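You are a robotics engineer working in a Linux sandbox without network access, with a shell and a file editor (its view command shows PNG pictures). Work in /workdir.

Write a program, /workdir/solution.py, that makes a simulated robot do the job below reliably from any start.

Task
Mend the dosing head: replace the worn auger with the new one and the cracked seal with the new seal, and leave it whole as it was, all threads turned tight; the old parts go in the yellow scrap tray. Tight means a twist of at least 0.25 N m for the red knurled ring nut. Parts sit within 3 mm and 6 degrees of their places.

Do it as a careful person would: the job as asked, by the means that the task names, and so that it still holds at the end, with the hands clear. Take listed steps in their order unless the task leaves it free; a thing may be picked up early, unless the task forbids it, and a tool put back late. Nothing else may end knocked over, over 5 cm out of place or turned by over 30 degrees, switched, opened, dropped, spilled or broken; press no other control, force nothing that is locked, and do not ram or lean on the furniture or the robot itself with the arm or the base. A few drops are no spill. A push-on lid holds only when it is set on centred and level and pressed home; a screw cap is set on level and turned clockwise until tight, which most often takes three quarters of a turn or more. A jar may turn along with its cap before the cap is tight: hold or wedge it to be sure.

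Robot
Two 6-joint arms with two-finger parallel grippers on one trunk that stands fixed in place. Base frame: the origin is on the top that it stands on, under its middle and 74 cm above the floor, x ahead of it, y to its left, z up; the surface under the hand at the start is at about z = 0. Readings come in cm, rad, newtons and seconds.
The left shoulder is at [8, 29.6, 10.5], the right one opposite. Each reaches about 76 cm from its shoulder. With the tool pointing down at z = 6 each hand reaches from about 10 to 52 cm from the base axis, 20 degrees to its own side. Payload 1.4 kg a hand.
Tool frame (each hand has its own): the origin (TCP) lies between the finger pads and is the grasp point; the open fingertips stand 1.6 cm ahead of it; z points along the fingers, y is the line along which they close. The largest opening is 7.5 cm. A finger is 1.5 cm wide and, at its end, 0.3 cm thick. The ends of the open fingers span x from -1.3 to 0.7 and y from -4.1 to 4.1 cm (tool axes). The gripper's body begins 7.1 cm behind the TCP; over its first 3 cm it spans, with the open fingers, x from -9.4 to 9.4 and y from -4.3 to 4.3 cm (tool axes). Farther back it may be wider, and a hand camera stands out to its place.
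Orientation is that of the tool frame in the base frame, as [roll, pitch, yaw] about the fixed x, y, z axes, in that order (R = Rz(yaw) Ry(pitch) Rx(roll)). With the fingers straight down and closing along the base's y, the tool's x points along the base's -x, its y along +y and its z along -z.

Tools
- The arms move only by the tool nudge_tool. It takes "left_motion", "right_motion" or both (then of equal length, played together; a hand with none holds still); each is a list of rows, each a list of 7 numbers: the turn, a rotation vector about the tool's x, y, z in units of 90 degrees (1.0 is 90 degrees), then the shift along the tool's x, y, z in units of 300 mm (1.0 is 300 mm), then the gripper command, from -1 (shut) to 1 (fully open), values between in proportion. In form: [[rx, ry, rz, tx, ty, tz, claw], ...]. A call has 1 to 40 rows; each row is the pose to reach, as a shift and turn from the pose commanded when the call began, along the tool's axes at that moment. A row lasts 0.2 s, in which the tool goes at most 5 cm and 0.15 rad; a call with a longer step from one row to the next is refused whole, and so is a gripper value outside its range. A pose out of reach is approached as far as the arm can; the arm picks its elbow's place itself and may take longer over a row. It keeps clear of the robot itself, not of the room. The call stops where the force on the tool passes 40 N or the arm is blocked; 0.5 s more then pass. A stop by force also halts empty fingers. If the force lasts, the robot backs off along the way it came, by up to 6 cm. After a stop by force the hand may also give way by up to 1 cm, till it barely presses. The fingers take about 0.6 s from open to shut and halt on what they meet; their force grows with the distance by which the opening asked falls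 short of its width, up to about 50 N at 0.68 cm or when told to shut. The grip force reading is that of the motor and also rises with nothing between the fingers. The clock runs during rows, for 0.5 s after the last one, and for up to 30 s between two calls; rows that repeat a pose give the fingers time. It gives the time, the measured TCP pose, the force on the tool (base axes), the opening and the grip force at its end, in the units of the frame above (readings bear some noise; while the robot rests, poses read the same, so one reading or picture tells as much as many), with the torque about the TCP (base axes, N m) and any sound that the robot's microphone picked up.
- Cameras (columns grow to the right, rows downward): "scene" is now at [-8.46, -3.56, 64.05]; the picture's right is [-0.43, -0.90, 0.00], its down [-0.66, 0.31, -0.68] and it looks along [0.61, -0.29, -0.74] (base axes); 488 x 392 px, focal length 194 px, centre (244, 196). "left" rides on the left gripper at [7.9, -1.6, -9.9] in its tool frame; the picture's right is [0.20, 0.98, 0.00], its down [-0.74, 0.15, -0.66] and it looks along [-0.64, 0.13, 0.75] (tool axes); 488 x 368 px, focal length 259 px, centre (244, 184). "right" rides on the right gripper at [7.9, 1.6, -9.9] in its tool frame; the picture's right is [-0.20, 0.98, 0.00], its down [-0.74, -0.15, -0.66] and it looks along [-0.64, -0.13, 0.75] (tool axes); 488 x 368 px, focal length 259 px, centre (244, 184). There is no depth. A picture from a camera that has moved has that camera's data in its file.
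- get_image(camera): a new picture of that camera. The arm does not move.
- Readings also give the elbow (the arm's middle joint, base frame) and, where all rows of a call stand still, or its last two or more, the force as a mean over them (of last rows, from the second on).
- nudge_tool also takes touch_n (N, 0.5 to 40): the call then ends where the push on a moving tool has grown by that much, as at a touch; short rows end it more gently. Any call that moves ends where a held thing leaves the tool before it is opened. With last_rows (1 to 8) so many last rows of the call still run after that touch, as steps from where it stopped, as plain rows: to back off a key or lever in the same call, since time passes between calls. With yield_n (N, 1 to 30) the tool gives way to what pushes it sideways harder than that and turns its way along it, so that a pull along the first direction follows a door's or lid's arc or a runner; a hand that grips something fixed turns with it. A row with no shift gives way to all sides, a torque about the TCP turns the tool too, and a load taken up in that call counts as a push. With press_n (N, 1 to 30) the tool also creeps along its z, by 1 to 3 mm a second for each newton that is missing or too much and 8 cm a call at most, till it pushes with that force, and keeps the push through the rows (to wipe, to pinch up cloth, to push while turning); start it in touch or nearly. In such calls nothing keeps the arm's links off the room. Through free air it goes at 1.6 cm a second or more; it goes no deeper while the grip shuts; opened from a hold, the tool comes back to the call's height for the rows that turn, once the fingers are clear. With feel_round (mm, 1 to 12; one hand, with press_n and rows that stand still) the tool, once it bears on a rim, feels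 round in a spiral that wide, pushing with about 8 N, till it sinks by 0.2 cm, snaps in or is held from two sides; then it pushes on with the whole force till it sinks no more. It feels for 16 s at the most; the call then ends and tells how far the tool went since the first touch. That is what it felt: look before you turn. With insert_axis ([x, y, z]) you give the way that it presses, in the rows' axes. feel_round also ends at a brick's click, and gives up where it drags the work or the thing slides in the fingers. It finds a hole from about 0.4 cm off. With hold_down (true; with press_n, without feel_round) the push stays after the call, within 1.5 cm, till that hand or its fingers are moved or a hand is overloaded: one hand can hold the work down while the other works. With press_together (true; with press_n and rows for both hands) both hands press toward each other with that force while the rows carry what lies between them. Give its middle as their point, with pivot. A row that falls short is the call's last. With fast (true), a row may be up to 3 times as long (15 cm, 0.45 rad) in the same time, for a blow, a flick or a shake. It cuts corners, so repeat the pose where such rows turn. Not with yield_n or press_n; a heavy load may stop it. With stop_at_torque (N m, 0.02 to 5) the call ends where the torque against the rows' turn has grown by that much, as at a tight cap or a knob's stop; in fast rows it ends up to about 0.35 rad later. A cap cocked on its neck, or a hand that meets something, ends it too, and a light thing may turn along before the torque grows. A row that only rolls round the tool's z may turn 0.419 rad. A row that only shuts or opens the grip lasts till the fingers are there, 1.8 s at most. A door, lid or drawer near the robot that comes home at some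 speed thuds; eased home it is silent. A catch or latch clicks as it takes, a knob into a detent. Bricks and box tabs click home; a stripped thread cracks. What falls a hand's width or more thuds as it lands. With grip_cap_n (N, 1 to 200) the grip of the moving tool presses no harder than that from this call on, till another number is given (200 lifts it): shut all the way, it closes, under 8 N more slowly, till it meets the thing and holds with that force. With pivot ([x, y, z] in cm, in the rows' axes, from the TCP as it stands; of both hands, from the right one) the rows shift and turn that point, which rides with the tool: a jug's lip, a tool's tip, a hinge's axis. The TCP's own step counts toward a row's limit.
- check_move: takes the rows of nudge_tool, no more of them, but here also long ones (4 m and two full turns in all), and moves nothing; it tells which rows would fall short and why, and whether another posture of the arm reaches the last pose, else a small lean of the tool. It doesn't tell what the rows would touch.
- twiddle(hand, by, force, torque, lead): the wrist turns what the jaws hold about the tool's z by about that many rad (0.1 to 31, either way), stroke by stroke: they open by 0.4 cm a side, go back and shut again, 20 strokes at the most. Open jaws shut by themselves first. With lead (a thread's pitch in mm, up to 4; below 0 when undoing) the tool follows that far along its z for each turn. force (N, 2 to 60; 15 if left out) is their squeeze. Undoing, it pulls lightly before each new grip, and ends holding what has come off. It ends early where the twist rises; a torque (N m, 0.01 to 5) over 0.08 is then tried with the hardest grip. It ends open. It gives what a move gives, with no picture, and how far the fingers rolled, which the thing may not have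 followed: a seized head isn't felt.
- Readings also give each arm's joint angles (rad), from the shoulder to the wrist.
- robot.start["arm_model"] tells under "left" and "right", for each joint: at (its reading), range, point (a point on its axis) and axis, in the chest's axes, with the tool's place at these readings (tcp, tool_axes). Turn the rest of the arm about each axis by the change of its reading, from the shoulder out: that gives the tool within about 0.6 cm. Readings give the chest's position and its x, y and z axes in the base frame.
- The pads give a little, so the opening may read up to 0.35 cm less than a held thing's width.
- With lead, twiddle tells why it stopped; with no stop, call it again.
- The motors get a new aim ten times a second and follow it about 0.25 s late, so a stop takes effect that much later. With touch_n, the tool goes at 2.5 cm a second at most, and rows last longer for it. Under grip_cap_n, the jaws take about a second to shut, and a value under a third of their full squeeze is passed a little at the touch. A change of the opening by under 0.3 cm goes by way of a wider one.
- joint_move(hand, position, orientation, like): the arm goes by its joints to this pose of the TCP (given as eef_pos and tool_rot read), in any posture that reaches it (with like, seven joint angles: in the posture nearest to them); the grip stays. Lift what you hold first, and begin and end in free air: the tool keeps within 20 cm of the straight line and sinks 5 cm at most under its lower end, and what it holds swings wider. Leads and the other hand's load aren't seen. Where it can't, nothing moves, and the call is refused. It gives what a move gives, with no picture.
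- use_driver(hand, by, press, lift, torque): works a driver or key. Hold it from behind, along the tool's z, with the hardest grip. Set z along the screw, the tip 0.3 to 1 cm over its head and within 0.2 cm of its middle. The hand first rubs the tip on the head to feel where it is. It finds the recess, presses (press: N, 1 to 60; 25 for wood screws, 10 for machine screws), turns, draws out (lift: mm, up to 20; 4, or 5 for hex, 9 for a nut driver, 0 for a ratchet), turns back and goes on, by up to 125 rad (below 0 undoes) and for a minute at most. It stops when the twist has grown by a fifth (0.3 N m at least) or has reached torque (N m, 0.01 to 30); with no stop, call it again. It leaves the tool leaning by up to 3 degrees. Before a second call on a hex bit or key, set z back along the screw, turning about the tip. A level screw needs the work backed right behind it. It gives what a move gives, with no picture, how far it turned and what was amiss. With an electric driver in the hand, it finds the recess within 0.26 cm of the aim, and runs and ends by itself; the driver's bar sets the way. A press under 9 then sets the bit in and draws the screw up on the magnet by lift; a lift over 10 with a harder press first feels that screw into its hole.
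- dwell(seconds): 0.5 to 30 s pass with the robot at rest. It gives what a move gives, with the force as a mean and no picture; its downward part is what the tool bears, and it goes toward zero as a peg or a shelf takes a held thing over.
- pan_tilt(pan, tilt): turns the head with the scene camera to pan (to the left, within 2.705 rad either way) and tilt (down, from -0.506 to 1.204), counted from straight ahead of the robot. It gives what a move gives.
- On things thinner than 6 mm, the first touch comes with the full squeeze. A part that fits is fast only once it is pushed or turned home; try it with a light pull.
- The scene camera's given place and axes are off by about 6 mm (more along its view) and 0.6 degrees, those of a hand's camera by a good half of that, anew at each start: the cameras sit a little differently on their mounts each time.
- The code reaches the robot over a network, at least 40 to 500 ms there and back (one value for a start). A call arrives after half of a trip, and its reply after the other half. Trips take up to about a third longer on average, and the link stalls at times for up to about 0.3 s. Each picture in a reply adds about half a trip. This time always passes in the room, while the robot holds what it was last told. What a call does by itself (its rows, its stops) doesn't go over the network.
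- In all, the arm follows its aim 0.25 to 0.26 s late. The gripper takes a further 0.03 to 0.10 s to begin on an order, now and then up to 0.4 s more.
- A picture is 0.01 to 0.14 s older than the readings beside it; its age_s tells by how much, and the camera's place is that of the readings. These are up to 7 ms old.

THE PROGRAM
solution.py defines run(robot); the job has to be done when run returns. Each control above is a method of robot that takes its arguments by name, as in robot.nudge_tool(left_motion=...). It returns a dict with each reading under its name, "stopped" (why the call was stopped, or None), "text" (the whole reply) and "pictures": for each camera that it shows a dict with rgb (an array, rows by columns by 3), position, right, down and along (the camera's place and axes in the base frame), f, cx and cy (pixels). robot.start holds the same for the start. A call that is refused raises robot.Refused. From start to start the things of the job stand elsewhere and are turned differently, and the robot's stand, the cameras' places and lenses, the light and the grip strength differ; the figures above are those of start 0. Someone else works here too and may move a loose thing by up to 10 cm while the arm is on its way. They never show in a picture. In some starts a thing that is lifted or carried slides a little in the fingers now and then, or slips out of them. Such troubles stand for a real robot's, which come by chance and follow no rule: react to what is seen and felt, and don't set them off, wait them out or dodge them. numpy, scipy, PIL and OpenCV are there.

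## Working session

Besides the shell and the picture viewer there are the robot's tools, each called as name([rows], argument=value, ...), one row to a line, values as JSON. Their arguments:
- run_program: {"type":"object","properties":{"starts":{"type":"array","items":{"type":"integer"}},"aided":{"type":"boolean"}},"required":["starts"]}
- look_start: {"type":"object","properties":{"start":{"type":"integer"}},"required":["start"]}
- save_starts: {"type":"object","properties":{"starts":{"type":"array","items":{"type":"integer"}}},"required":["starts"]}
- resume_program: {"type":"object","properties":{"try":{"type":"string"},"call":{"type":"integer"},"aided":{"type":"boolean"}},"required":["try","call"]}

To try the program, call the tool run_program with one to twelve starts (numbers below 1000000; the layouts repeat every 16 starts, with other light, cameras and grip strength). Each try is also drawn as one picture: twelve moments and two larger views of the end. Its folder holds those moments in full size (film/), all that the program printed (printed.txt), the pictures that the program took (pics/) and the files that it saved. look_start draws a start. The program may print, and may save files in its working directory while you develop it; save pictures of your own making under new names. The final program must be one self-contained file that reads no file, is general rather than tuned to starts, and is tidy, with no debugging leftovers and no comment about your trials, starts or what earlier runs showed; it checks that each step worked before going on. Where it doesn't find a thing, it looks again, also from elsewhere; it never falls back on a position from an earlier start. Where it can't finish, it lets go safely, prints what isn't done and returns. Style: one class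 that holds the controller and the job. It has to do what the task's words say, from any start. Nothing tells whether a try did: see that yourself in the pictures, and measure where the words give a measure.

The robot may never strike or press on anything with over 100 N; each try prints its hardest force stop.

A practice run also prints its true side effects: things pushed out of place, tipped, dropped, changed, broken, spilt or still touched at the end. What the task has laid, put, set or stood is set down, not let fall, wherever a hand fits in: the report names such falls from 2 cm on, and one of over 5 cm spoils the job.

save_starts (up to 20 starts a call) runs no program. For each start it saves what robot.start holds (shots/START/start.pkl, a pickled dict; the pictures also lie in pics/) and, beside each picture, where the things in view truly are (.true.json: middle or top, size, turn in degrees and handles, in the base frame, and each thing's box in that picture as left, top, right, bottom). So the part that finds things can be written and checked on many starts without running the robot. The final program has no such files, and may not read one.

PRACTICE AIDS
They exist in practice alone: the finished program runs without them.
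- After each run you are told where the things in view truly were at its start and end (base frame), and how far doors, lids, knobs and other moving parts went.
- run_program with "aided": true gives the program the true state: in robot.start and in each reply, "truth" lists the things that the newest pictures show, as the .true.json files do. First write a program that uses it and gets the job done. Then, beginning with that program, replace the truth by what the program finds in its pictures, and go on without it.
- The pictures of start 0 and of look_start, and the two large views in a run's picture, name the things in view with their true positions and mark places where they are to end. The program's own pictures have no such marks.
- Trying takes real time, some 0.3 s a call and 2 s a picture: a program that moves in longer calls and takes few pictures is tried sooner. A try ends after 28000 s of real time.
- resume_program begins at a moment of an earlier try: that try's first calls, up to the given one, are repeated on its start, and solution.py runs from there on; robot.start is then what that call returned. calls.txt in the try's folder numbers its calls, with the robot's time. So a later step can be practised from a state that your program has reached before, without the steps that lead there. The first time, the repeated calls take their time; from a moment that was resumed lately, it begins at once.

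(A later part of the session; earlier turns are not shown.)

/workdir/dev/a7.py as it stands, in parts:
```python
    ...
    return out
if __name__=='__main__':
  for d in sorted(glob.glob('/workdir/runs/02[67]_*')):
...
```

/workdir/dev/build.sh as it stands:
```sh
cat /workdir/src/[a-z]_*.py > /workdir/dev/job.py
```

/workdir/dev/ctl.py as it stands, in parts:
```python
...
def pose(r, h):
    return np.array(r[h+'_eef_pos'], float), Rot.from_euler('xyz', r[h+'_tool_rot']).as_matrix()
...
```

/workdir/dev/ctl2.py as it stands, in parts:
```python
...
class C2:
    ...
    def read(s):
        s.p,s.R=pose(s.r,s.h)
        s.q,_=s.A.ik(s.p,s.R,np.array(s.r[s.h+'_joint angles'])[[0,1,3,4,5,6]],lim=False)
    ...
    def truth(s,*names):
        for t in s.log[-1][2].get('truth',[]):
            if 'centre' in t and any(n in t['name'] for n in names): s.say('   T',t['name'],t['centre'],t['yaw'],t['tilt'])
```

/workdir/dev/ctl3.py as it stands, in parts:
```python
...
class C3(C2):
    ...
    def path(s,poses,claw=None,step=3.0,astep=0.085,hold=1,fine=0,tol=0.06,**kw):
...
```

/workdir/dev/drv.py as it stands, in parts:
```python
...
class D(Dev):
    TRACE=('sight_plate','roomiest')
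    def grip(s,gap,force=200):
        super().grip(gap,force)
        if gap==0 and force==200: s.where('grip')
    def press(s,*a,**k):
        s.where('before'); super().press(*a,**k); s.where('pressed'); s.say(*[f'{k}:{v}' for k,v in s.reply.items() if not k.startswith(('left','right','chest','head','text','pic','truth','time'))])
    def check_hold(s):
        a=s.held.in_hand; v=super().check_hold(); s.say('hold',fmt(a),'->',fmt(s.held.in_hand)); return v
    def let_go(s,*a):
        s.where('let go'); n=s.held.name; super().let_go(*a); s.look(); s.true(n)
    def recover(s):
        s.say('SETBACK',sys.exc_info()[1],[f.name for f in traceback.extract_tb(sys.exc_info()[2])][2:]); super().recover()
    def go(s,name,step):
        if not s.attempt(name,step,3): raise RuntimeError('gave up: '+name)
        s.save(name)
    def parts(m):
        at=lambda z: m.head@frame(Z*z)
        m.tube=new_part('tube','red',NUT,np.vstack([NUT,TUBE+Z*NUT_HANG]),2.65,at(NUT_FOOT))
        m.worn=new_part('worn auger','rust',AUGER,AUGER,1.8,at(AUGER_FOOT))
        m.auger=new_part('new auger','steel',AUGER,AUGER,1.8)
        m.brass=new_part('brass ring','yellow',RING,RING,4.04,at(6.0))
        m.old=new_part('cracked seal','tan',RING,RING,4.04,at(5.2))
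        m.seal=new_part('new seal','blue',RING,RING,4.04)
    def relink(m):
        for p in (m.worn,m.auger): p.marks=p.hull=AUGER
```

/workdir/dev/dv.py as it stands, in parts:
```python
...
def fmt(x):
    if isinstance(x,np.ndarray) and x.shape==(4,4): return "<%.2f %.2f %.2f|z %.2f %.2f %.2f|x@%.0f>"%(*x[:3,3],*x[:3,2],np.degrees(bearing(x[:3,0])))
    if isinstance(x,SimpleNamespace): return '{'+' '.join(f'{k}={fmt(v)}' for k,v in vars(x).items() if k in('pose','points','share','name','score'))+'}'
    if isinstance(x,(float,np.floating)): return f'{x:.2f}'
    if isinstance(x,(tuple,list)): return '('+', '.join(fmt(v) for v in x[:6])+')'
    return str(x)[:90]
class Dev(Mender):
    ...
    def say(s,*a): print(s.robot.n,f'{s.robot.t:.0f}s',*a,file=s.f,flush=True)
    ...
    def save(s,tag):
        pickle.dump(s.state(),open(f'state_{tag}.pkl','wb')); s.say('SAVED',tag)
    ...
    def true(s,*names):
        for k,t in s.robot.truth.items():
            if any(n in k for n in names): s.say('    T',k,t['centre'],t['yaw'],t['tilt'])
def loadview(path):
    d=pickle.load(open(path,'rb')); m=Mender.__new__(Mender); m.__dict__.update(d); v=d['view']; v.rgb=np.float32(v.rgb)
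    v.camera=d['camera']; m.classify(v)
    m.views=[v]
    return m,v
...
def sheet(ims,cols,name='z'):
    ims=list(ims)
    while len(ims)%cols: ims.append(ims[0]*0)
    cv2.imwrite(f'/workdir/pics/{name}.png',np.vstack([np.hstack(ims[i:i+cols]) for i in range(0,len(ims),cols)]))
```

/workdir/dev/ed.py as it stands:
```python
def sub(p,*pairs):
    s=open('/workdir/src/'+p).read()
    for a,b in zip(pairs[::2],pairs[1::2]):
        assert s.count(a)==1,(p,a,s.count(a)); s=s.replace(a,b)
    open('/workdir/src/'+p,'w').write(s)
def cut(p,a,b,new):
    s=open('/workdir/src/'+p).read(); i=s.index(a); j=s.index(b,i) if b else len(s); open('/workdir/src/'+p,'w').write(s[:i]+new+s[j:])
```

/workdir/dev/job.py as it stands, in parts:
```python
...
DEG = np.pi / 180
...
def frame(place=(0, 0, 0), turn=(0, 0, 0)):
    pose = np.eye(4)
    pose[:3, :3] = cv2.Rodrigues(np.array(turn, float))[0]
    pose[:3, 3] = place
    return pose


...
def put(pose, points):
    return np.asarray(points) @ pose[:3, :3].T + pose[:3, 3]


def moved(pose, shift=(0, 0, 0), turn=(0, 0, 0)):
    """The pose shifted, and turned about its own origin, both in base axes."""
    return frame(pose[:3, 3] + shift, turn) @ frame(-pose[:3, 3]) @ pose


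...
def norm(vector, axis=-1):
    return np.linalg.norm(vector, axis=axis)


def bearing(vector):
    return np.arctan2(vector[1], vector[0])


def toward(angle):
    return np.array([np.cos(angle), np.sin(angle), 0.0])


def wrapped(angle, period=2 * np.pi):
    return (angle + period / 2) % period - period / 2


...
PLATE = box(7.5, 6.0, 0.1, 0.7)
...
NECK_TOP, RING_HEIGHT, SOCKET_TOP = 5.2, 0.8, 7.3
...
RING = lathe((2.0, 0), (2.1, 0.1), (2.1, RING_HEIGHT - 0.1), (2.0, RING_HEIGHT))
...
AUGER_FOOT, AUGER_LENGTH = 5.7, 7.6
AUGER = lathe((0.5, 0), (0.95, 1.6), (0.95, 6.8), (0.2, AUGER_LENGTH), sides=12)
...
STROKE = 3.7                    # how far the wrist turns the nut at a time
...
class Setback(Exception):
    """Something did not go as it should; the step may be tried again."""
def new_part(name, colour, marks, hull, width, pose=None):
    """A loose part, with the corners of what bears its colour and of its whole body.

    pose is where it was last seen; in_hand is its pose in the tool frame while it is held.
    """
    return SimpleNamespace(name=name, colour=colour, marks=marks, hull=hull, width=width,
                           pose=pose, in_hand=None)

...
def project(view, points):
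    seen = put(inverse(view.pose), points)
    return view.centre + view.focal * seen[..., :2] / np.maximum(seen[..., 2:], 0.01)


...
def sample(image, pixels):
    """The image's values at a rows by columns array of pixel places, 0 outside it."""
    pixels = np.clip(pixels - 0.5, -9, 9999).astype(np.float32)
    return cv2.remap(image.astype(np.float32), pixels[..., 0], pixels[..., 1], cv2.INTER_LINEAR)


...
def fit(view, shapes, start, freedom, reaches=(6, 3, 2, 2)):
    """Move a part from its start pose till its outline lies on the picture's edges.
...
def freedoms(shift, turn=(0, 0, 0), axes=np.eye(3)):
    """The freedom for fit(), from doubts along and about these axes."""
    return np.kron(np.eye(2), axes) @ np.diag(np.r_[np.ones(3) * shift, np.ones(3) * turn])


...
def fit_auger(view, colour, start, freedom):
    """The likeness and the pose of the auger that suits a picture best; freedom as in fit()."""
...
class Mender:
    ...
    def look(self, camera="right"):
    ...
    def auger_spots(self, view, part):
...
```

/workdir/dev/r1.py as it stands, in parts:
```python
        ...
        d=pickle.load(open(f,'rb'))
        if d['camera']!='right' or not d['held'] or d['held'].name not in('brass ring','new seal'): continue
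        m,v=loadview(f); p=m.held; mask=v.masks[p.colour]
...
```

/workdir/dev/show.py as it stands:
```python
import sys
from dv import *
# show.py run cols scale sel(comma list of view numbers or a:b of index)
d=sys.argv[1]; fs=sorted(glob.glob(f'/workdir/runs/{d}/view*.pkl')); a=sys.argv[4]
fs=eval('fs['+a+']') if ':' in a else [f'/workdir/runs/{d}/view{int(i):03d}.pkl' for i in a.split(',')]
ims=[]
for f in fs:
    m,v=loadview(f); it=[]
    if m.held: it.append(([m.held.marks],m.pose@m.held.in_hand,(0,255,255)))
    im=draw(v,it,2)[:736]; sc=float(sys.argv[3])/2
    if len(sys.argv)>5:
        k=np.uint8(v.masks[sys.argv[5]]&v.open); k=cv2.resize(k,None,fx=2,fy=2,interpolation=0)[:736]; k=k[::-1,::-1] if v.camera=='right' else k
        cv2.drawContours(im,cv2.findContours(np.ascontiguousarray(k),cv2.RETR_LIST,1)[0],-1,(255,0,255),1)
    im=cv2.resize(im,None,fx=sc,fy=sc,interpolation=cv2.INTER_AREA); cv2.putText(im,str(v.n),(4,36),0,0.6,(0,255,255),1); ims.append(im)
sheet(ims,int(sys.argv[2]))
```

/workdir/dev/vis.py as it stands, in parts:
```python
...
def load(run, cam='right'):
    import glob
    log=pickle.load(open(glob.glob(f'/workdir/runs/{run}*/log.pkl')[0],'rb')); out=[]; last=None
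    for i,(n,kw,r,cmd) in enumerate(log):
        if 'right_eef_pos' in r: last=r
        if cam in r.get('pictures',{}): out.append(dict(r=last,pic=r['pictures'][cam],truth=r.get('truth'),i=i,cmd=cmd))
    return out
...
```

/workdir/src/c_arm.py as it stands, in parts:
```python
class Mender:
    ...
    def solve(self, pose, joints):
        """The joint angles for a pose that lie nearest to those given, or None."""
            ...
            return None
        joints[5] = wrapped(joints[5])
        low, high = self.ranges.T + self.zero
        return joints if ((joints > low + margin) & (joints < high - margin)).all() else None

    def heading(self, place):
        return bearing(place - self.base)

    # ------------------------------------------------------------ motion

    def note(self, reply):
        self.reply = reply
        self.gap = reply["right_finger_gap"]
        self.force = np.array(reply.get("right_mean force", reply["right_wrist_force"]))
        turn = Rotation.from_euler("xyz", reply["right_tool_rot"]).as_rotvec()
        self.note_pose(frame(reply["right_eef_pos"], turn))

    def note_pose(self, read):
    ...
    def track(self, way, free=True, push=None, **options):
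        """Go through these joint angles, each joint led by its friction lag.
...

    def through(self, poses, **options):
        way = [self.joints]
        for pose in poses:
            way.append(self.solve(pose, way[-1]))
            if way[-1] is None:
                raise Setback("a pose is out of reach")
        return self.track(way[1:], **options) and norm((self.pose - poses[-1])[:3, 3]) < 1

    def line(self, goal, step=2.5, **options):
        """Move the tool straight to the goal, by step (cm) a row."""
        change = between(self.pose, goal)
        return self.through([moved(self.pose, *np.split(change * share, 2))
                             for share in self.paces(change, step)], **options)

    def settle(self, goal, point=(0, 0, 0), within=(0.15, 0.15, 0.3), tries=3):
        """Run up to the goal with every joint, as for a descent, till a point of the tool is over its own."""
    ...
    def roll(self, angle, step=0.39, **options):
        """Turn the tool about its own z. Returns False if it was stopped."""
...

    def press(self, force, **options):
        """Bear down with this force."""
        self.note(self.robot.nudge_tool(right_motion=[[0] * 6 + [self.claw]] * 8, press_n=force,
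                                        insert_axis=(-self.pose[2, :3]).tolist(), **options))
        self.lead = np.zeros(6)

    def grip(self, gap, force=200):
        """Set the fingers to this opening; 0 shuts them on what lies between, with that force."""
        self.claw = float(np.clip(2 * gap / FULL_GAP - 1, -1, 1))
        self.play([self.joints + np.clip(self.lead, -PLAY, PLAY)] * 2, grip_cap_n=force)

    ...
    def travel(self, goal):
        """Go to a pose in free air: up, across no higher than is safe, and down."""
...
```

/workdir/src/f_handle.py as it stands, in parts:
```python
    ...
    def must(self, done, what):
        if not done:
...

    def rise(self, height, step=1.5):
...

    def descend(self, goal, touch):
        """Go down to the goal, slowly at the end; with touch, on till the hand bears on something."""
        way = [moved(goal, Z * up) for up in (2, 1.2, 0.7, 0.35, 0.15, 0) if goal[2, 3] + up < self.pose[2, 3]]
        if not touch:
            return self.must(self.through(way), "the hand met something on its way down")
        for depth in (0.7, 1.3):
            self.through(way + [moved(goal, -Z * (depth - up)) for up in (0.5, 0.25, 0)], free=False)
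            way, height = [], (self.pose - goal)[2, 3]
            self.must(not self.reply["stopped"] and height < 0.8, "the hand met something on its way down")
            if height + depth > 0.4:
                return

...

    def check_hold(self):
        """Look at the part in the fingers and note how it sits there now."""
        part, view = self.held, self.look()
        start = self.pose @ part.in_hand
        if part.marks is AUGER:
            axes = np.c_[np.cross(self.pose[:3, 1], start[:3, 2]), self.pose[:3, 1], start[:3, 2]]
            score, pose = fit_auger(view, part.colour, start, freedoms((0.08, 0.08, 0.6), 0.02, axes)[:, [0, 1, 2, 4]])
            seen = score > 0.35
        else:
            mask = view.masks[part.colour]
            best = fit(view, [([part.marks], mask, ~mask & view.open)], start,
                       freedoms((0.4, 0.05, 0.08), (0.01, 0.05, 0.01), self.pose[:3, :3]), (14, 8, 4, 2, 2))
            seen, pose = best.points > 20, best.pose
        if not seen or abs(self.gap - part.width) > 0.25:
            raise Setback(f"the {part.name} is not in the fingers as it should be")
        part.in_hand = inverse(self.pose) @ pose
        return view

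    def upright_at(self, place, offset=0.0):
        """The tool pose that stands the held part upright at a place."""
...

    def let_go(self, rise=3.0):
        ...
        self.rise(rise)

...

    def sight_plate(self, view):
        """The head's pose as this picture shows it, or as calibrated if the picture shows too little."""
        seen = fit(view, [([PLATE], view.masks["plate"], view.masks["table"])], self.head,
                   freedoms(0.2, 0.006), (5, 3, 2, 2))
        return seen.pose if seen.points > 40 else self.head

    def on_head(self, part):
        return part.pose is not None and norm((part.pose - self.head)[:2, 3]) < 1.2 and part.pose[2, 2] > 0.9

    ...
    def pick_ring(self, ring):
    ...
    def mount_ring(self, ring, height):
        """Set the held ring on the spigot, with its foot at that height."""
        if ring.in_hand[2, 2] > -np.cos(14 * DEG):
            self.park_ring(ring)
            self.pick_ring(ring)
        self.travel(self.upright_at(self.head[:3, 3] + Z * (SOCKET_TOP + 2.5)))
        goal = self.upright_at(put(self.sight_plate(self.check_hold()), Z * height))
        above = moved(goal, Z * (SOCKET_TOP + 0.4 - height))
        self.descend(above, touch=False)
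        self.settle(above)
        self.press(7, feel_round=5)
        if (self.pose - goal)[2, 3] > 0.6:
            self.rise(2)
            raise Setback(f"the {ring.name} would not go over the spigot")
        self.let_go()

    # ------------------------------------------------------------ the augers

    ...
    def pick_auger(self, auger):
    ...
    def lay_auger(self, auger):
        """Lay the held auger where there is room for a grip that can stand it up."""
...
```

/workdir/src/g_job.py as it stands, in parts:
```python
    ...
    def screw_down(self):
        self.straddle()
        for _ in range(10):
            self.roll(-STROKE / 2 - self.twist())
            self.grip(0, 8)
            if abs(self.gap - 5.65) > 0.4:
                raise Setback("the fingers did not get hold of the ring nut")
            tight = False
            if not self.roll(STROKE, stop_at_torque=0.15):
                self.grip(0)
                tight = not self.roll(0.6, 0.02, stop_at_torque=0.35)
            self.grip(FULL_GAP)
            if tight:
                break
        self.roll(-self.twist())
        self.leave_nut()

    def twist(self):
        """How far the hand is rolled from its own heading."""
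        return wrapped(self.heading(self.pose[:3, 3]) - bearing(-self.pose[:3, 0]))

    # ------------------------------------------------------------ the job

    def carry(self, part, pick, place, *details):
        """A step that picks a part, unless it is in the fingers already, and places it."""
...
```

```bash
cd /workdir/dev; cat > r2.py <<'E'
from dv import *
for f in sorted(glob.glob('/workdir/runs/02[5-9]_*/view*.pkl')):
    d=pickle.load(open(f,'rb'))
    if d['camera']!='right' or not d['held'] or d['held'].name not in('brass ring','new seal') or norm((d['pose']-d['head'])[:2,3])>2: continue
    m,v=loadview(f); p=m.held; mask=v.masks[p.colour]
    t=[t for k,t in v.truth.items() if p.name[:5] in k and ('seal' in k or 'ring' in k)]
    if not t: print(f,list(v.truth)); continue
    H=np.array([40.7,-27.2] if int(f.split('start')[1].split('/')[0])%16==0 else [33.6,-20.2])
    st=p.in_hand.copy(); st[2,3]=1.6
    s=fit(v,[([RING],mask,~mask&v.open)],m.pose@st,freedoms((0.6,0.05,0.01),(0.005,0.005,0.005),m.pose[:3,:3]),(14,8,4,2,2))
    c=put(s.pose,Z*.4); tc=np.array(t[0]['centre'])
    o=[]
    for fr in (freedoms(0.2,0.006),freedoms((0.2,0.2,0.001),0.001)):
        q=fit(v,[([PLATE],v.masks['plate'],v.masks['table'])],m.head,fr,(5,3,2,2))
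        o.append((c-put(q.pose,Z*7))[:2]-(tc[:2]-H))
    print(f.split('/')[3],v.n,p.name[:5],'true',tc[:2]-H,'err calibrated',(c-m.head[:3,3])[:2]-(tc[:2]-H),'dz %.2f'%(c[2]-tc[2]),'plate',*o)
E
python r2.py
```

```text
028_start16 83 brass true [-0.2  0. ] err calibrated [-0.45 -0.02] dz 0.92 plate [-0.19 -0.06] [-0.15 -0.07]
028_start23 83 brass true [-0.1 -0.1] err calibrated [-0.51 -0.24] dz 0.88 plate [-0.27 -0.19] [-0.25 -0.19]
028_start26 84 brass true [-0.2  0. ] err calibrated [-0.56 -0.22] dz 1.03 plate [-0.29 -0.23] [-0.28 -0.24]
028_start28 83 brass true [ 0.  -0.1] err calibrated [-0.43 -0.16] dz 0.93 plate [-0.17 -0.11] [-0.23 -0.25]
029_start16 84 brass true [0. 0.] err calibrated [-0.5   0.05] dz 0.80 plate [-0.2  0. ] [-0.16  0.01]
029_start16 117 new s true [0.2 0. ] err calibrated [-0.16  0.13] dz 0.46 plate [0.15 0.01] [0.   0.17]
029_start16 136 brass true [-0.9 -0.2] err calibrated [-0.26  0.16] dz 0.48 plate [0.04 0.04] [0.04 0.04]
029_start23 84 brass true [-0.1  0. ] err calibrated [-0.33 -0.22] dz 0.60 plate [-0.06 -0.14] [-0.03 -0.14]
029_start23 117 new s true [0.3 0.3] err calibrated [-0.14  0.01] dz 0.36 plate [ 0.04 -0.01] [ 0.07 -0.05]
029_start23 135 brass true [-0.1  0.3] err calibrated [-0.29 -0.11] dz 0.37 plate [ 0.06 -0.07] [ 0.09 -0.08]
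029_start23 142 brass true [-0.9 -0.6] err calibrated [-0.12 -0.13] dz 0.38 plate [ 0.19 -0.06] [ 0.2  -0.06]
029_start23 144 brass true [0.1 0.2] err calibrated [-0.03 -0.06] dz 0.32 plate [ 0.15 -0.02] [ 0.17 -0.03]
029_start23 151 brass true [-0.8 -0.7] err calibrated [-0.12 -0.1 ] dz 0.44 plate [ 0.18 -0.07] [ 0.19 -0.07]
029_start23 153 brass true [0.  0.4] err calibrated [-0.11 -0.09] dz 0.29 plate [ 0.1  -0.03] [ 0.12 -0.03]
029_start23 160 brass true [-0.9 -0.5] err calibrated [-0.14 -0.13] dz 0.38 plate [ 0.17 -0.07] [ 0.18 -0.07]
029_start26 84 brass true [ 0.  -0.1] err calibrated [-0.4  -0.15] dz 0.65 plate [-0.14 -0.06] [-0.12 -0.08]
029_start28 88 brass true [-0.1  0. ] err calibrated [-0.25 -0.1 ] dz 0.53 plate [ 0.02 -0.03] [-0.04 -0.16]
029_start28 120 new s true [0.4 0.2] err calibrated [-0.14  0.02] dz 0.31 plate [ 0.07 -0.04] [ 0.01 -0.17]
029_start28 137 brass true [ 0.2 -0.1] err calibrated [-0.21 -0.02] dz 0.38 plate [0.12 0.05] [ 0.07 -0.08]
029_start28 143 brass true [-1.2 -0.4] err calibrated [-0.16 -0.11] dz 0.32 plate [ 0.16 -0.04] [ 0.12 -0.12]
029_start28 145 brass true [0.1 0. ] err calibrated [-0.   -0.05] dz 0.29 plate [0.14 0.02] [ 0.09 -0.1 ]
029_start28 152 brass true [-1.3 -0.4] err calibrated [-0.16 -0.07] dz 0.40 plate [ 0.17 -0.01] [ 0.14 -0.08]
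029_start28 154 brass true [0.2 0.1] err calibrated [-0.12 -0.03] dz 0.33 plate [0.07 0.01] [ 0.04 -0.09]
029_start28 161 brass true [-1.2 -0.4] err calibrated [-0.15 -0.07] dz 0.40 plate [0.16 0.02] [ 0.1  -0.08]
```

```bash
cd /workdir; cat > /tmp/e.py <<'E'
import sys; sys.path.insert(0,'/workdir/dev')
from ed import *
sub('f_handle.py','freedoms((0.4, 0.05, 0.08), (0.01, 0.05, 0.01), self.pose[:3, :3])','freedoms((0.5, 0.03, 0.008), (0.005, 0.03, 0.005), self.pose[:3, :3])')
E
python /tmp/e.py; sh dev/build.sh
cat > solution.py <<'E'
import sys; sys.path.insert(0, '/workdir/dev')
from drv import *
def run(robot):
    m=D(robot,'/workdir/runs/029_start23/state_seal.pkl'); m.relink(); ring=m.brass
    try:
        m.pick_ring(ring)
        m.travel(m.upright_at(m.head[:3, 3] + Z * (SOCKET_TOP + 2.5)))
        head=m.sight_plate(m.check_hold()); m.save('over')
        rng=np.random.default_rng(1); foot=ring.in_hand[:3,3]
        for k in range(20):
            off=np.r_[rng.uniform(-.4,.4,2),0]
            entry=m.upright_at(put(head,Z*SOCKET_TOP)+off)
            above=moved(entry,Z*0.4)
            m.descend(above,False); m.settle(above,foot,(.1,.1,.2))
            m.look(); t=np.array(m.robot.truth['brass ring']['centre']) if 'brass ring' in m.robot.truth else [v for kk,v in m.robot.truth.items() if 'brass' in kk][0]['centre']
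            b=put(m.pose,foot)-put(head,Z*SOCKET_TOP)
            js=[m.solve(moved(entry,Z*u),m.joints) for u in (.25,.1,0,0,0)]
            m.track(js,free=False,push=(-4*Z,foot)); b1=put(m.pose,foot)-put(head,Z*SOCKET_TOP); F=m.force
            res='IN' if b1[2]<-0.3 else ''
            b2=None
            if not res:
                c=moved(entry,Z*b1[2]); a=np.arange(1,39)*2*np.pi/12
                js=[m.solve(moved(c,r*toward(t_)),m.joints) for t_,r in zip(a,np.interp(np.arange(38),[0,32,37],[.15,.6,0]))]
                m.track(js,free=False,push=(-4*Z,foot)); b2=put(m.pose,foot)-put(head,Z*SOCKET_TOP)
            m.say('try',k,'aim',off[:2],'bel',b,'true',np.array(t)-[33.6,-20.2,7.7],'push',b1,F,res,'spiral',b2,m.force if b2 is not None else '')
            m.line(moved(entry,Z*1.2),0.5)
        m.check_hold()
    except Exception:
        m.say(traceback.format_exc()[-700:]); m.look()
E
```

```text
(no output)
```

resume_program(try="029_start23", call=124, aided=true)

```text
start 23: the program ran to its end; ended at 242 s after 9 calls; force stops 0; side effects: dh ring is still touched; picture: runs/030_start23/film.png
truly, at the start (base frame, cm): new seal middle [44.6, -15.1, 0.4], turned 55.0 degrees; dosing tube middle [33.6, -20.2, 10.4], turned -45.0 degrees; new auger middle [39.9, -42.6, 1.0], turned 118.0 degrees; red knurled ring nut middle [33.6, -20.2, 6.1], turned -45.0 degrees; yellow scrap tray top [18.7, -4.6, 0.4], turned -45.0 degrees; nail brush middle [38.9, 29.0, 1.7], turned -53.0 degrees; auger holder middle [49.5, -28.3, 1.3], turned -45.0 degrees; torch middle [26.2, 38.9, 2.2], turned -31.0 degrees; leaflet middle [54.9, -2.8, 13.3], turned -44.0 degrees; yellow scrap tray middle [18.7, -4.6, 1.8], turned -45.0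 degrees
truly, at the end (base frame, cm): new seal middle [33.6, -20.2, 5.6], turned 113.0 degrees; brass backing ring middle [39.3, -34.8, 2.3], turned -70.0 degrees; dosing tube middle [29.7, -36.0, 3.6], turned -79.0 degrees; new auger middle [39.9, -42.6, 1.0], turned 118.0 degrees; red knurled ring nut middle [29.7, -36.0, 1.7], turned 71.0 degrees; worn auger middle [15.7, -3.4, 1.4], turned -45.0 degrees; cracked seal middle [20.6, -7.1, 0.8], turned -19.0 degrees; yellow scrap tray top [18.7, -4.6, 0.4], turned -45.0 degrees; auger holder middle [49.5, -28.3, 1.3], turned -45.0 degrees; nail brush middle [38.9, 29.0, 1.7], turned -53.0 degrees; torch middle [26.2, 38.9, 2.2], turned -31.0 degrees; leaflet middle [54.9, -2.8, 13.3], turned -44.0 degrees; yellow scrap tray middle [18.7, -4.6, 1.8], turned -45.0 degrees
```

```bash
cd /workdir; cat runs/030_start23/dev.txt; cat runs/030_start23/moves.txt | cut -c1-250; grep -n "lift\|short" runs/029_start16/dev.txt
```

```text
127 234s roomiest 5.61 -> <39.71 -34.52 1.79|z 0.00 -0.00 -1.00|x@172>
131 240s grip <39.70 -34.51 1.92|z -0.00 -0.00 -1.00|x@172> F [ 0.4 -0.8  7.1] T [0.08, -0.13, 0.02] gap 4.02
132 242s Traceback (most recent call last):
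  File "solution.py", line 6, in run
    m.pick_ring(ring)
    ~~~~~~~~~~~^^^^^^
  File "/workdir/dev/job.py", line 982, in pick_ring
    self.lift()
    ~~~~~~~~~^^
  File "/workdir/dev/job.py", line 902, in lift
    self.must(self.rise(3), f"the {self.held.name} could not be lifted")
    ~~~~~~~~~^^^^^^^^^^^^^^^^^^^^^^^^^^^^^^^^^^^^^^^^^^^^^^^^^^^^^^^^^^^
  File "/workdir/dev/job.py", line 855, in must
    raise Setback(f"{what} ({self.reply['stopped'] or 'the hand fell short'})")
job.Setback: the brass ring could not be lifted (the hand fell short)

125 nudge_tool 231s [32.83, -21.13, 8.83] [-3.1, -0.075, -2.796] F [0.09, -0.21, -1.34] T [0.04, 0.0, 0.0] gap 5.61 0.1 
126 nudge_tool 234s [39.68, -35.01, 9.51] [-3.121, -0.002, 2.995] F [0.03, 0.19, 0.79] T [-0.01, 0.04, -0.03] gap 5.61 0.1 
128 nudge_tool 236s [39.56, -34.81, 3.95] [-3.122, -0.005, 2.997] F [-0.09, 0.12, 1.1] T [-0.01, -0.02, 0.05] gap 5.61 0.1 
130 nudge_tool 239s [39.38, -34.69, 1.49] [-3.122, -0.023, 2.993] F [2.2, -1.4, 9.3] T [-0.12, -0.03, -0.02] gap 5.61 0.0 
131 nudge_tool 240s [39.39, -34.72, 1.52] [-3.121, -0.021, 2.992] F [0.4, -0.8, 7.1] T [0.08, -0.13, 0.02] gap 4.02 55.7 
132 nudge_tool 242s [39.11, -34.71, 3.57] [-3.121, -0.051, 2.991] F [-0.1, 0.0, -2.2] T [-0.02, -0.02, 0.01] gap 4.02 56.2 
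38:132 250s SETBACK the brass ring could not be lifted (the hand fell short) ['pick_ring', 'lift', 'must']
```

```bash
cd /workdir; cat > /tmp/e.py <<'E'
import sys; sys.path.insert(0,'/workdir/dev')
from ed import *
sub('c_arm.py','    def through(self, poses, **options):','    def through(self, poses, within=1.8, **options):','poses[-1])[:3, 3]) < 1\n','poses[-1])[:3, 3]) < within\n')
sub('f_handle.py','self.must(self.through(way), "the hand met','self.must(self.through(way, 1.0), "the hand met')
E
python /tmp/e.py; sh dev/build.sh
```

```text
(no output)
```

resume_program(try="029_start23", call=124, aided=true)

```text
start 23: the program ran to its end; ended at 424 s after 90 calls; force stops 0; side effects: dh ring is still touched; picture: runs/031_start23/film.png
truly, at the start (base frame, cm): new seal middle [44.6, -15.1, 0.4], turned 55.0 degrees; dosing tube middle [33.6, -20.2, 10.4], turned -45.0 degrees; new auger middle [39.9, -42.6, 1.0], turned 118.0 degrees; red knurled ring nut middle [33.6, -20.2, 6.1], turned -45.0 degrees; yellow scrap tray top [18.7, -4.6, 0.4], turned -45.0 degrees; nail brush middle [38.9, 29.0, 1.7], turned -53.0 degrees; auger holder middle [49.5, -28.3, 1.3], turned -45.0 degrees; torch middle [26.2, 38.9, 2.2], turned -31.0 degrees; leaflet middle [54.9, -2.8, 13.3], turned -44.0 degrees; yellow scrap tray middle [18.7, -4.6, 1.8], turned -45.0 degrees
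truly, at the end (base frame, cm): new seal middle [33.6, -20.2, 5.6], turned 113.0 degrees; brass backing ring middle [33.6, -20.1, 7.4], turned -40.0 degrees; dosing tube middle [29.7, -36.0, 3.6], turned -79.0 degrees; new auger middle [39.9, -42.6, 1.0], turned 118.0 degrees; red knurled ring nut middle [29.7, -36.0, 1.7], turned 71.0 degrees; worn auger middle [15.7, -3.4, 1.4], turned -45.0 degrees; cracked seal middle [20.6, -7.1, 0.8], turned -19.0 degrees; yellow scrap tray top [18.7, -4.6, 0.4], turned -45.0 degrees; nail brush middle [38.9, 29.0, 1.7], turned -53.0 degrees; auger holder middle [49.5, -28.3, 1.3], turned -45.0 degrees; yellow scrap tray middle [18.7, -4.6, 1.8], turned -45.0 degrees; torch middle [26.2, 38.9, 2.2], turned -31.0 degrees; leaflet middle [54.9, -2.8, 13.3], turned -44.0 degrees
```

```bash
cd /workdir; cat runs/031_start23/dev.txt
```

```text
127 234s roomiest 5.66 -> <39.71 -34.53 1.80|z 0.00 -0.00 -1.00|x@172>
131 240s grip <39.83 -34.49 1.94|z 0.00 -0.00 -1.00|x@172> F [ 0.1 -0.9  5.7] T [0.12, 0.0, 0.03] gap 4.04
133 242s hold <0.24 0.00 1.59|z 0.00 0.00 -1.00|x@-116> -> <0.17 -0.01 1.59|z 0.01 0.00 -1.00|x@-116>
135 245s hold <0.17 -0.01 1.59|z 0.01 0.00 -1.00|x@-116> -> <0.15 -0.01 1.59|z -0.01 0.00 -1.00|x@-116>
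135 245s sight_plate -> <33.41 -20.07 0.31|z 0.00 0.00 1.00|x@-44>
135 245s SAVED over
141 262s try 0 aim [0.01 0.36] bel [0.05 0.38 0.39] true [-0.2  0.4  0.4] push [ 0.03  0.38 -0.01] [0.32 0.17 7.01]  spiral [-0.02  0.57  0.04] [2.9 0.9 5.9]
147 278s try 1 aim [-0.28  0.36] bel [-0.27  0.36  0.42] true [-0.5  0.3  0.4] push [-0.32  0.34 -0.02] [0.91 0.39 7.21]  spiral [-0.41  0.6   0.08] [2.9 0.3 5.7]
154 295s try 2 aim [-0.15 -0.06] bel [-0.1  -0.12  0.37] true [-0.3 -0.1  0.3] push [-0.14 -0.02  0.01] [1.32 0.16 8.55]  spiral [-0.06 -0.27  0.03] [3.5 0.4 5.6]
159 302s try 3 aim [ 0.26 -0.07] bel [ 0.23 -0.09  0.33] true [ 0.  -0.1  0.3] push [ 0.24  0.03 -0.64] [-0.09 -0.25  0.49] IN spiral None 
166 320s try 4 aim [ 0.04 -0.38] bel [ 0.01 -0.4   0.26] true [-0.2 -0.4  0.2] push [ 0.09 -0.3   0.01] [ 1.   -0.54  8.41]  spiral [ 0.13 -0.46  0.05] [ 2.2 -0.8  4.9]
172 329s try 5 aim [0.2  0.03] bel [0.29 0.07 0.22] true [0.1 0.1 0.2] push [ 0.21  0.16 -0.5 ] [1.76 0.49 0.24] IN spiral None 
180 349s try 6 aim [-0.14  0.23] bel [-0.06  0.22  0.52] true [-0.3  0.2  0. ] push [-0.1   0.3   0.44] [ 2.45 -0.15 13.18]  spiral [-0.1   0.2   0.52] [2.3 1.3 6.7]
188 368s try 7 aim [-0.16 -0.04] bel [-0.06 -0.03  0.47] true [-0.3  0.  -0.1] push [-0.1  -0.03  0.41] [ 1.83  0.25 12.87]  spiral [-0.1  -0.02  0.46] [3.  0.9 6.2]
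195 385s try 8 aim [-0.29 -0.08] bel [-0.26 -0.07  0.46] true [-0.5 -0.1  0. ] push [-0.28 -0.08  0.45] [ 0.19 -0.52 10.95]  spiral [-0.3  -0.09  0.51] [2.1 0.2 7.5]
201 400s try 9 aim [-0.24 -0.19] bel [-0.2  -0.24  0.47] true [-0.4 -0.3  0. ] push [-0.2  -0.22  0.45] [ 1.15 -1.08 13.94]  spiral [-0.29 -0.1   0.46] [ 3.  -1.3  8.2]
205 405s try 10 aim [ 0.2  -0.18] bel [ 0.28 -0.21  0.34] true [ 0.   0.  -0.2] push [ 0.3  -0.13 -0.53] [0.71 1.08 0.62] IN spiral None 
212 422s try 11 aim [-0.01  0.38] bel [0.09 0.34 0.53] true [-0.1  0.3  0. ] push [0.07 0.34 0.46] [ 1.15  0.58 12.45]  spiral [ 0.14  0.22 -0.57] [ 2.7 -1.6  1.2]
213 424s Traceback (most recent call last):
  File "solution.py", line 14, in run
    m.descend(above,False); m.settle(above,foot,(.1,.1,.2))
    ~~~~~~~~~^^^^^^^^^^^^^
  File "/workdir/dev/job.py", line 865, in descend
    return self.must(self.through(way, 1.0), "the hand met something on its way down")
                     ~~~~~~~~~~~~^^^^^^^^^^
  File "/workdir/dev/job.py", line 481, in through
    return self.track(way[1:], **options) and norm((self.pose - poses[-1])[:3, 3]) < within
                                                                ~~~~~^^^^
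IndexError: list index out of range
```

```bash
cd /workdir; tail -22 runs/029_start16/dev.txt; cd dev; python show.py 029_start16 2 1.5 167,172
```

```text
132 250s SETBACK the brass ring could not be lifted (the hand fell short) ['pick_ring', 'lift', 'must']
134 251s hold <-0.77 0.00 1.58|z 0.02 0.00 -1.00|x@-131> -> <-0.80 -0.01 1.57|z 0.02 -0.00 -1.00|x@-131>
136 255s hold <-0.80 -0.01 1.57|z 0.02 -0.00 -1.00|x@-131> -> <-0.84 -0.01 1.59|z 0.02 -0.00 -1.00|x@-131>
136 255s sight_plate -> <39.54 -27.05 0.31|z 0.00 0.00 1.00|x@-45>
140 262s before <38.81 -26.88 9.62|z -0.01 0.01 -1.00|x@-175> F [ 0.8 -1.5  1.4] T [0.02, 0.04, 0.05] gap 4.05
141 268s pressed <38.88 -27.22 8.10|z -0.01 -0.02 -1.00|x@-175> F [ 1.02 -0.14  5.4 ] T [0.07, 0.02, -0.03] gap 4.05
141 268s stopped:stopped in row 8 (right hand): it sank and bears again, or is held from two sides; the commanded pose is now the measured one the right tool went since the first touch:[0.13, -0.22, -1.27] stopped in row 8 (right hand):it sank and bears again, or is held from two sides; the commanded pose is now the measured one
141 268s let go <38.88 -27.22 8.10|z -0.01 -0.02 -1.00|x@-175> F [ 1.02 -0.14  5.4 ] T [0.07, 0.02, -0.03] gap 4.05
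144 270s SAVED rings
147 278s roomiest 3.14 -> <60.82 -37.22 1.85|z 0.49 -0.15 -0.86|x@-179>
151 287s grip <60.29 -36.81 2.55|z 0.50 -0.15 -0.85|x@-179> F [-0.2 -1.7  1.8] T [0.03, 0.1, 0.03] gap 1.78
153 288s hold <3.02 0.00 -0.53|z -0.87 -0.00 0.50|x@16> -> <4.12 -0.04 -1.21|z -0.87 -0.00 0.50|x@16>
153 288s roomiest 3.20 -> <36.55 -42.42 1.95|z -0.30 -0.42 -0.86|x@73>
155 300s let go <36.74 -42.49 2.28|z -0.29 -0.44 -0.85|x@73> F [ 1.7  0.3 11.9] T [0.23, -0.05, -0.01] gap 1.78
158 302s     T new auger [37.2, -42.8, 0.9] -21.0 90
161 309s roomiest 3.17 -> <36.07 -43.80 1.86|z 0.19 0.46 -0.87|x@68>
165 320s grip <35.96 -43.40 2.25|z 0.19 0.47 -0.86|x@67> F [ 0.6 -1.   4.2] T [-0.09, 0.07, 0.01] gap 1.83
167 322s hold <4.01 0.00 3.11|z -0.87 0.00 -0.50|x@180> -> <4.09 -0.04 3.06|z -0.88 0.00 -0.48|x@180>
167 322s SAVED auger
172 337s believed centre off head [-0.08 -0.03 11.34] <39.76 -27.18 7.54|z 0.00 -0.00 1.00|x@5>
172 337s     T new auger [40.5, -27.3, 11.3] 84.0 2
172 337s SAVED hover
```

View /workdir/pics/z.png

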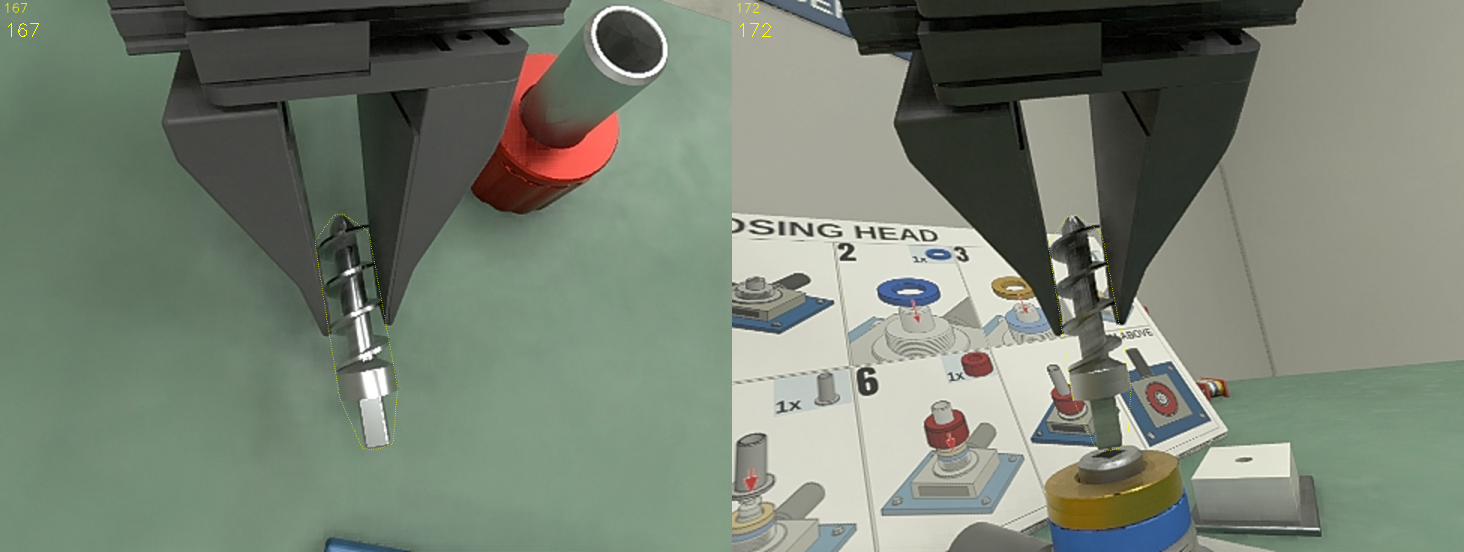

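```bash
cd /workdir/dev; cat > r3.py <<'E'
from dv import *
def strip(v,pose,z0=-0.5,z1=3.2,w=1.4,st=0.02):
    ax=pose[:3,2]; c=put(pose,Z*0.8); across=np.cross(ax,c-v.pose[:3,3]); across/=norm(across)
    zz,aa=np.meshgrid(np.arange(z1,z0,-st),np.arange(-w,w,st),indexing='ij')
    px=project(v,pose[:3,3]+zz[...,None]*ax+aa[...,None]*across)
    im=sample(v.rgb,px); im=np.uint8(255*(im[...,::-1]/255)**0.75)
    for z in (0,1.6): im[int((z1-z)/st),:12]=(0,255,255)
    im[-8:,im.shape[1]//2]=(0,255,255)
    return im
if __name__=='__main__':
    ims=[]
    for n in (153,167,172):
        m,v=loadview(f'/workdir/runs/029_start16/view{n}.pkl'); p=m.auger
        pose=m.pose@p.in_hand
        if n!=172:
            start=pose
            axes = np.c_[np.cross(m.pose[:3, 1], start[:3, 2]), m.pose[:3, 1], start[:3, 2]]
            sc,pose=fit_auger(v,'steel',start,freedoms((0.08, 0.08, 0.6), 0.02, axes)[:, [0, 1, 2, 4]])
        ims.append(strip(v,pose))
    for f in sorted(glob.glob('/workdir/runs/02[67]_*/view0*.pkl')):
        if not f.endswith(('027.pkl','029.pkl')): continue
        m,v=loadview(f)
        if v.camera!='right': continue
        p=new_part('new auger','steel',AUGER,AUGER,1.8)
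        s=m.auger_spots(v,p)
        if s: ims.append(strip(v,s[0]))
    sheet(ims[:33],11)
E
python r3.py
```

```text
(no output)
```

View /workdir/pics/z.png

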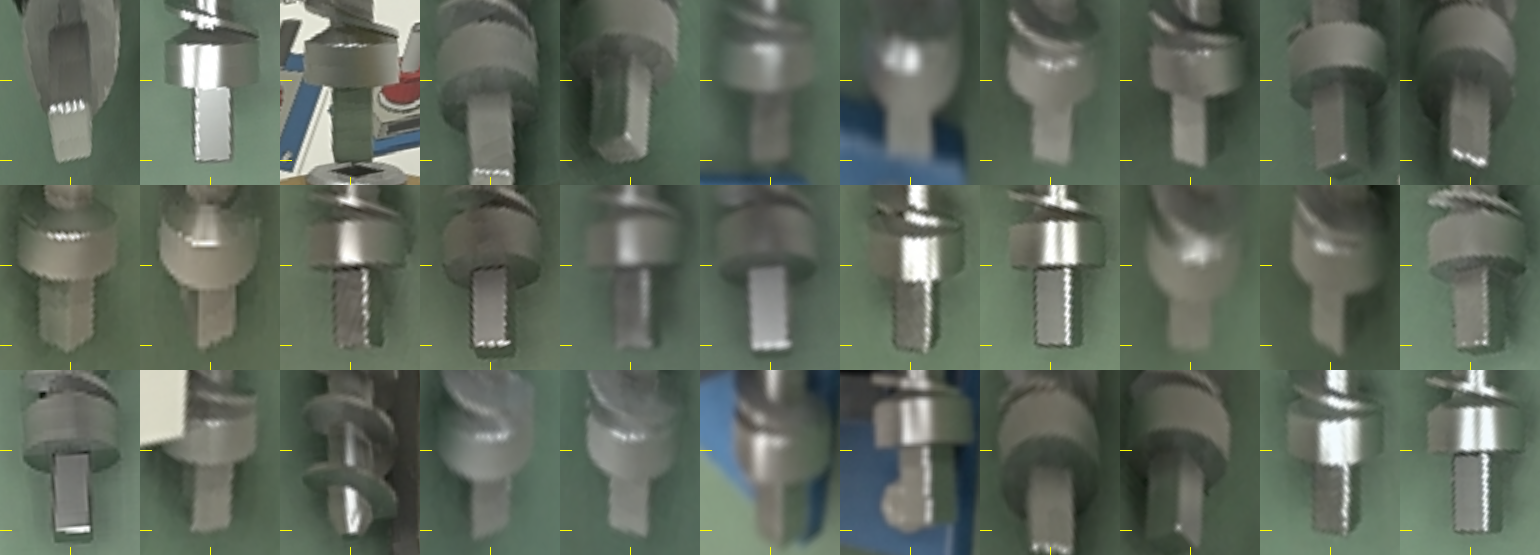

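```bash
cd /workdir; cat > /tmp/e.py <<'E'
import sys; sys.path.insert(0,'/workdir/dev')
from ed import *
cut('c_arm.py','    def press(self','    def grip(self','')
sub('c_arm.py','''    # ------------------------------------------------------------ motion
''','''    def offset(self):
        """How far the hand is turned to the left from the arm's own heading."""
        return wrapped(bearing(self.pose[:3, 1]) - np.pi / 2 - self.heading(self.pose[:3, 3]))

    # ------------------------------------------------------------ motion
''')
cut('g_job.py','    def twist(self)','    # ------------------------------------------------------------ the job','')
sub('g_job.py','self.roll(-STROKE / 2 - self.twist())','self.roll(self.offset() - STROKE / 2)','self.roll(-self.twist())','self.roll(self.offset())')
sub('f_handle.py','freedoms((0.08, 0.08, 0.6), 0.02, axes)[:, [0, 1, 2, 4]]','freedoms((0.08, 0.08, 0.4), 0.02, axes)[:, :4]')
cut('f_handle.py','    def sight_plate(self','    def on_head','''    def foot(self):
        return put(self.pose, self.held.in_hand[:3, 3])

    def bear(self, poses, force=2.5):
        """Go through these poses while bearing down on the held part's foot."""
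        self.must(self.through(poses, 3.0, free=False, push=(-force * Z, self.held.in_hand[:3, 3])),
                  f"the {self.held.name} met something")

    def seek(self, hole, spread, tries, offset=0.0, twists=()):
        """Try the held part's foot on a hole, ever farther from its middle, till it sinks in.

        spread scales the pattern along the hand's heading and across it; twists are the turns
        that are tried at each place.
        """
        for index in range(tries):
            step = np.sqrt(index) * toward(np.pi + 2.4 * index) * np.r_[spread, 0]
            place = hole + put(frame(turn=(self.heading(hole) + offset) * Z), step)
            if index:
                self.line(self.upright_at(place + Z * 0.9, offset), 0.6)
            self.settle(self.upright_at(place + Z * 0.4, offset), self.held.in_hand[:3, 3], (0.1, 0.1, 0.25))
            self.bear([self.upright_at(place + Z * up, offset) for up in (0.25, 0.1, 0, 0)])
            for first, last in zip((0, *twists), twists):
                if self.foot()[2] > hole[2] - 0.3:
                    turns = np.linspace(first, last, int(abs(last - first) / 3) + 2)[1:] * DEG
                    self.bear([self.upright_at(place, offset + turn) for turn in turns])
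            if self.foot()[2] < hole[2] - 0.3:
                return True
        self.rise(2)
        return False

    def push_home(self, height):
        """Slide the held part down till its foot bears at that height, and let it go."""
        for force in (3, 6, 9):
            foot = self.foot()
            offset = self.offset() + self.heading(self.pose[:3, 3]) - self.heading(foot)
            levels = np.r_[np.arange(foot[2] - 0.2, height, -0.2), [height] * 3]
            self.bear([self.upright_at(np.r_[foot[:2], level], offset + 0.02 * (-1) ** index)
                       for index, level in enumerate(levels)], force)
            if self.foot()[2] < height + 0.25:
                return self.let_go()
        self.line(moved(self.pose, Z * 2.5), 0.5)
        raise Setback(f"the {self.held.name} would not go home")

    def sight_plate(self, view):
        """The head's pose, as calibrated and as its plate shows in this picture."""
        seen = fit(view, [([PLATE], view.masks["plate"], view.masks["table"])], self.head,
                   freedoms(0.2, 0.006), (5, 3, 2, 2))
        shift = (seen.pose - self.head)[:3, 3] * (seen.points > 40)
        return moved(self.head, shift * [0.6, 0.6, 1])

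''')
cut('f_handle.py','        goal = self.upright_at(put(self.sight_plate','    # ------------------------------------------------------------ the augers','''        head = self.sight_plate(self.check_hold())
        self.descend(self.upright_at(put(head, Z * (SOCKET_TOP + 0.4))), touch=False)
        if not self.seek(put(head, Z * SOCKET_TOP), (0.15, 0.15), 10):
            raise Setback(f"the {ring.name} would not go over the spigot")
        self.push_home(head[2, 3] + height)

''')
s=open('/workdir/src/f_handle.py').read()
s+='''
    def seat_auger(self, auger):
        """Stand the held auger in the square socket."""
        if abs(auger.in_hand[2, 2] + 0.5) > 0.1 or auger.in_hand[0, 2] > 0:
            self.lay_auger(auger)
            self.pick_auger(auger)
        hole = put(self.head, Z * SOCKET_TOP)
        square = wrapped(bearing(self.head[:3, 0]) - self.heading(hole), np.pi / 2)
        for offset in (square, square - np.sign(square) * np.pi / 4):
            self.travel(self.upright_at(hole + Z * 3, offset))
            self.descend(self.upright_at(hole + Z * 0.6, offset), touch=False)
            head = self.sight_stack(self.look())
            if self.seek(put(head, Z * SOCKET_TOP), (0.16, 0.06), 7, offset, (7, 14, -7, -14)):
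                self.push_home(head[2, 3] + AUGER_FOOT)
                self.posts["head"] = self.head[:3, 3], 2.4, AUGER_FOOT + AUGER_LENGTH
                return
        self.lay_auger(auger)
        raise Setback(f"the {auger.name} would not go into the socket")

    def sight_stack(self, view):
        """The head's pose, as the brass ring on it shows in this picture."""
        mask, along = view.masks["yellow"], bearing(view.pose[:3, 2])
        seen = fit(view, [([RING + Z * (NECK_TOP + RING_HEIGHT)], mask, ~mask)], self.head,
                   freedoms((0.06, 0.3, 0.3), 0.001, frame(turn=along * Z)[:3, :3]), (12, 6, 3, 2, 2))
        return seen.pose if seen.points > 30 else self.head
'''
open('/workdir/src/f_handle.py','w').write(s)
E
python /tmp/e.py; sh dev/build.sh
python - <<'E'
s=open('/workdir/dev/drv.py').read()
a=s.index('    def press('); b=s.index('    def check_hold')
s=s[:a]+'''    def bear(s,poses,*a):
        b=s.foot(); super().bear(poses,*a); h=s.head[:3,3]
        s.say('bear',b-h,'->',s.foot()-h,'off %.0f'%(s.offset()/DEG),'F',s.force,'Tz',s.reply['right_torque'][2])
    def settle(s,goal,*a,**k):
        super().settle(goal,*a,**k)
        if s.held and s.PEEK: s.look(); s.true(s.held.name[:6])
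    PEEK=False
'''+s[b:]
s=s.replace("TRACE=('sight_plate','roomiest')","TRACE=('sight_plate','sight_stack','roomiest')")
open('/workdir/dev/drv.py','w').write(s)
E
cat > solution.py <<'E'
import sys; sys.path.insert(0, '/workdir/dev')
from drv import *
def run(robot):
    m=D(robot,'/workdir/runs/029_start16/state_auger.pkl'); m.relink(); m.PEEK=True
    try:
        m.say('head',fmt(m.head))
        m.go('seated',m.carry(m.auger,m.pick_auger,m.seat_auger))
        m.go('tubed',m.carry(m.tube,m.pick_tube,m.mount_tube))
        m.go('tight',m.screw_down)
    except Exception:
        m.say(traceback.format_exc()[-700:]); m.look()
E
```

```text
(no output)
```

resume_program(try="029_start16", call=167, aided=true)

```text
start 16: the program ran to its end; ended at 512 s after 93 calls; force stops 0; side effects: none; picture: runs/032_start16/film.png
truly, at the start (base frame, cm): new seal middle [29.8, -34.7, 0.4], turned -44.0 degrees; dosing tube middle [40.7, -27.2, 10.4], turned -45.0 degrees; new auger middle [60.9, -37.2, 0.9], turned 84.0 degrees; red knurled ring nut middle [40.7, -27.2, 6.1], turned -45.0 degrees; yellow scrap tray top [25.8, -11.7, 0.4], turned -45.0 degrees; nail brush middle [46.0, 21.9, 1.7], turned -53.0 degrees; torch middle [33.2, 31.8, 2.2], turned -31.0 degrees; yellow scrap tray middle [25.8, -11.7, 1.8], turned -45.0 degrees; auger holder middle [52.8, -35.2, 1.3], turned -27.0 degrees
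truly, at the end (base frame, cm): brass backing ring middle [52.2, -25.8, 0.4], turned -150.0 degrees; dosing tube middle [40.6, -27.2, 9.6], turned -50.0 degrees; new auger middle [40.7, -27.2, 9.5], turned 138.0 degrees; red knurled ring nut middle [40.7, -27.2, 6.1], turned 176.0 degrees; worn auger middle [29.4, -14.6, 1.4], turned -46.0 degrees; cracked seal middle [24.7, -9.9, 0.8], turned -5.0 degrees; yellow scrap tray top [25.8, -11.7, 0.4], turned -45.0 degrees; nail brush middle [46.0, 21.9, 1.7], turned -53.0 degrees; torch middle [33.2, 31.8, 2.2], turned -31.0 degrees; auger holder middle [52.7, -35.2, 1.3], turned -28.0 degrees; yellow scrap tray middle [25.8, -11.7, 1.8], turned -45.0 degrees; leaflet middle [63.6, -16.9, 13.3], turned -52.0 degrees
Trying to tight: the fingers did not get hold of the ring nut
Trying to tight: the fingers did not get hold of the ring nut
Trying to tight: the fingers did not get hold of the ring nut
```

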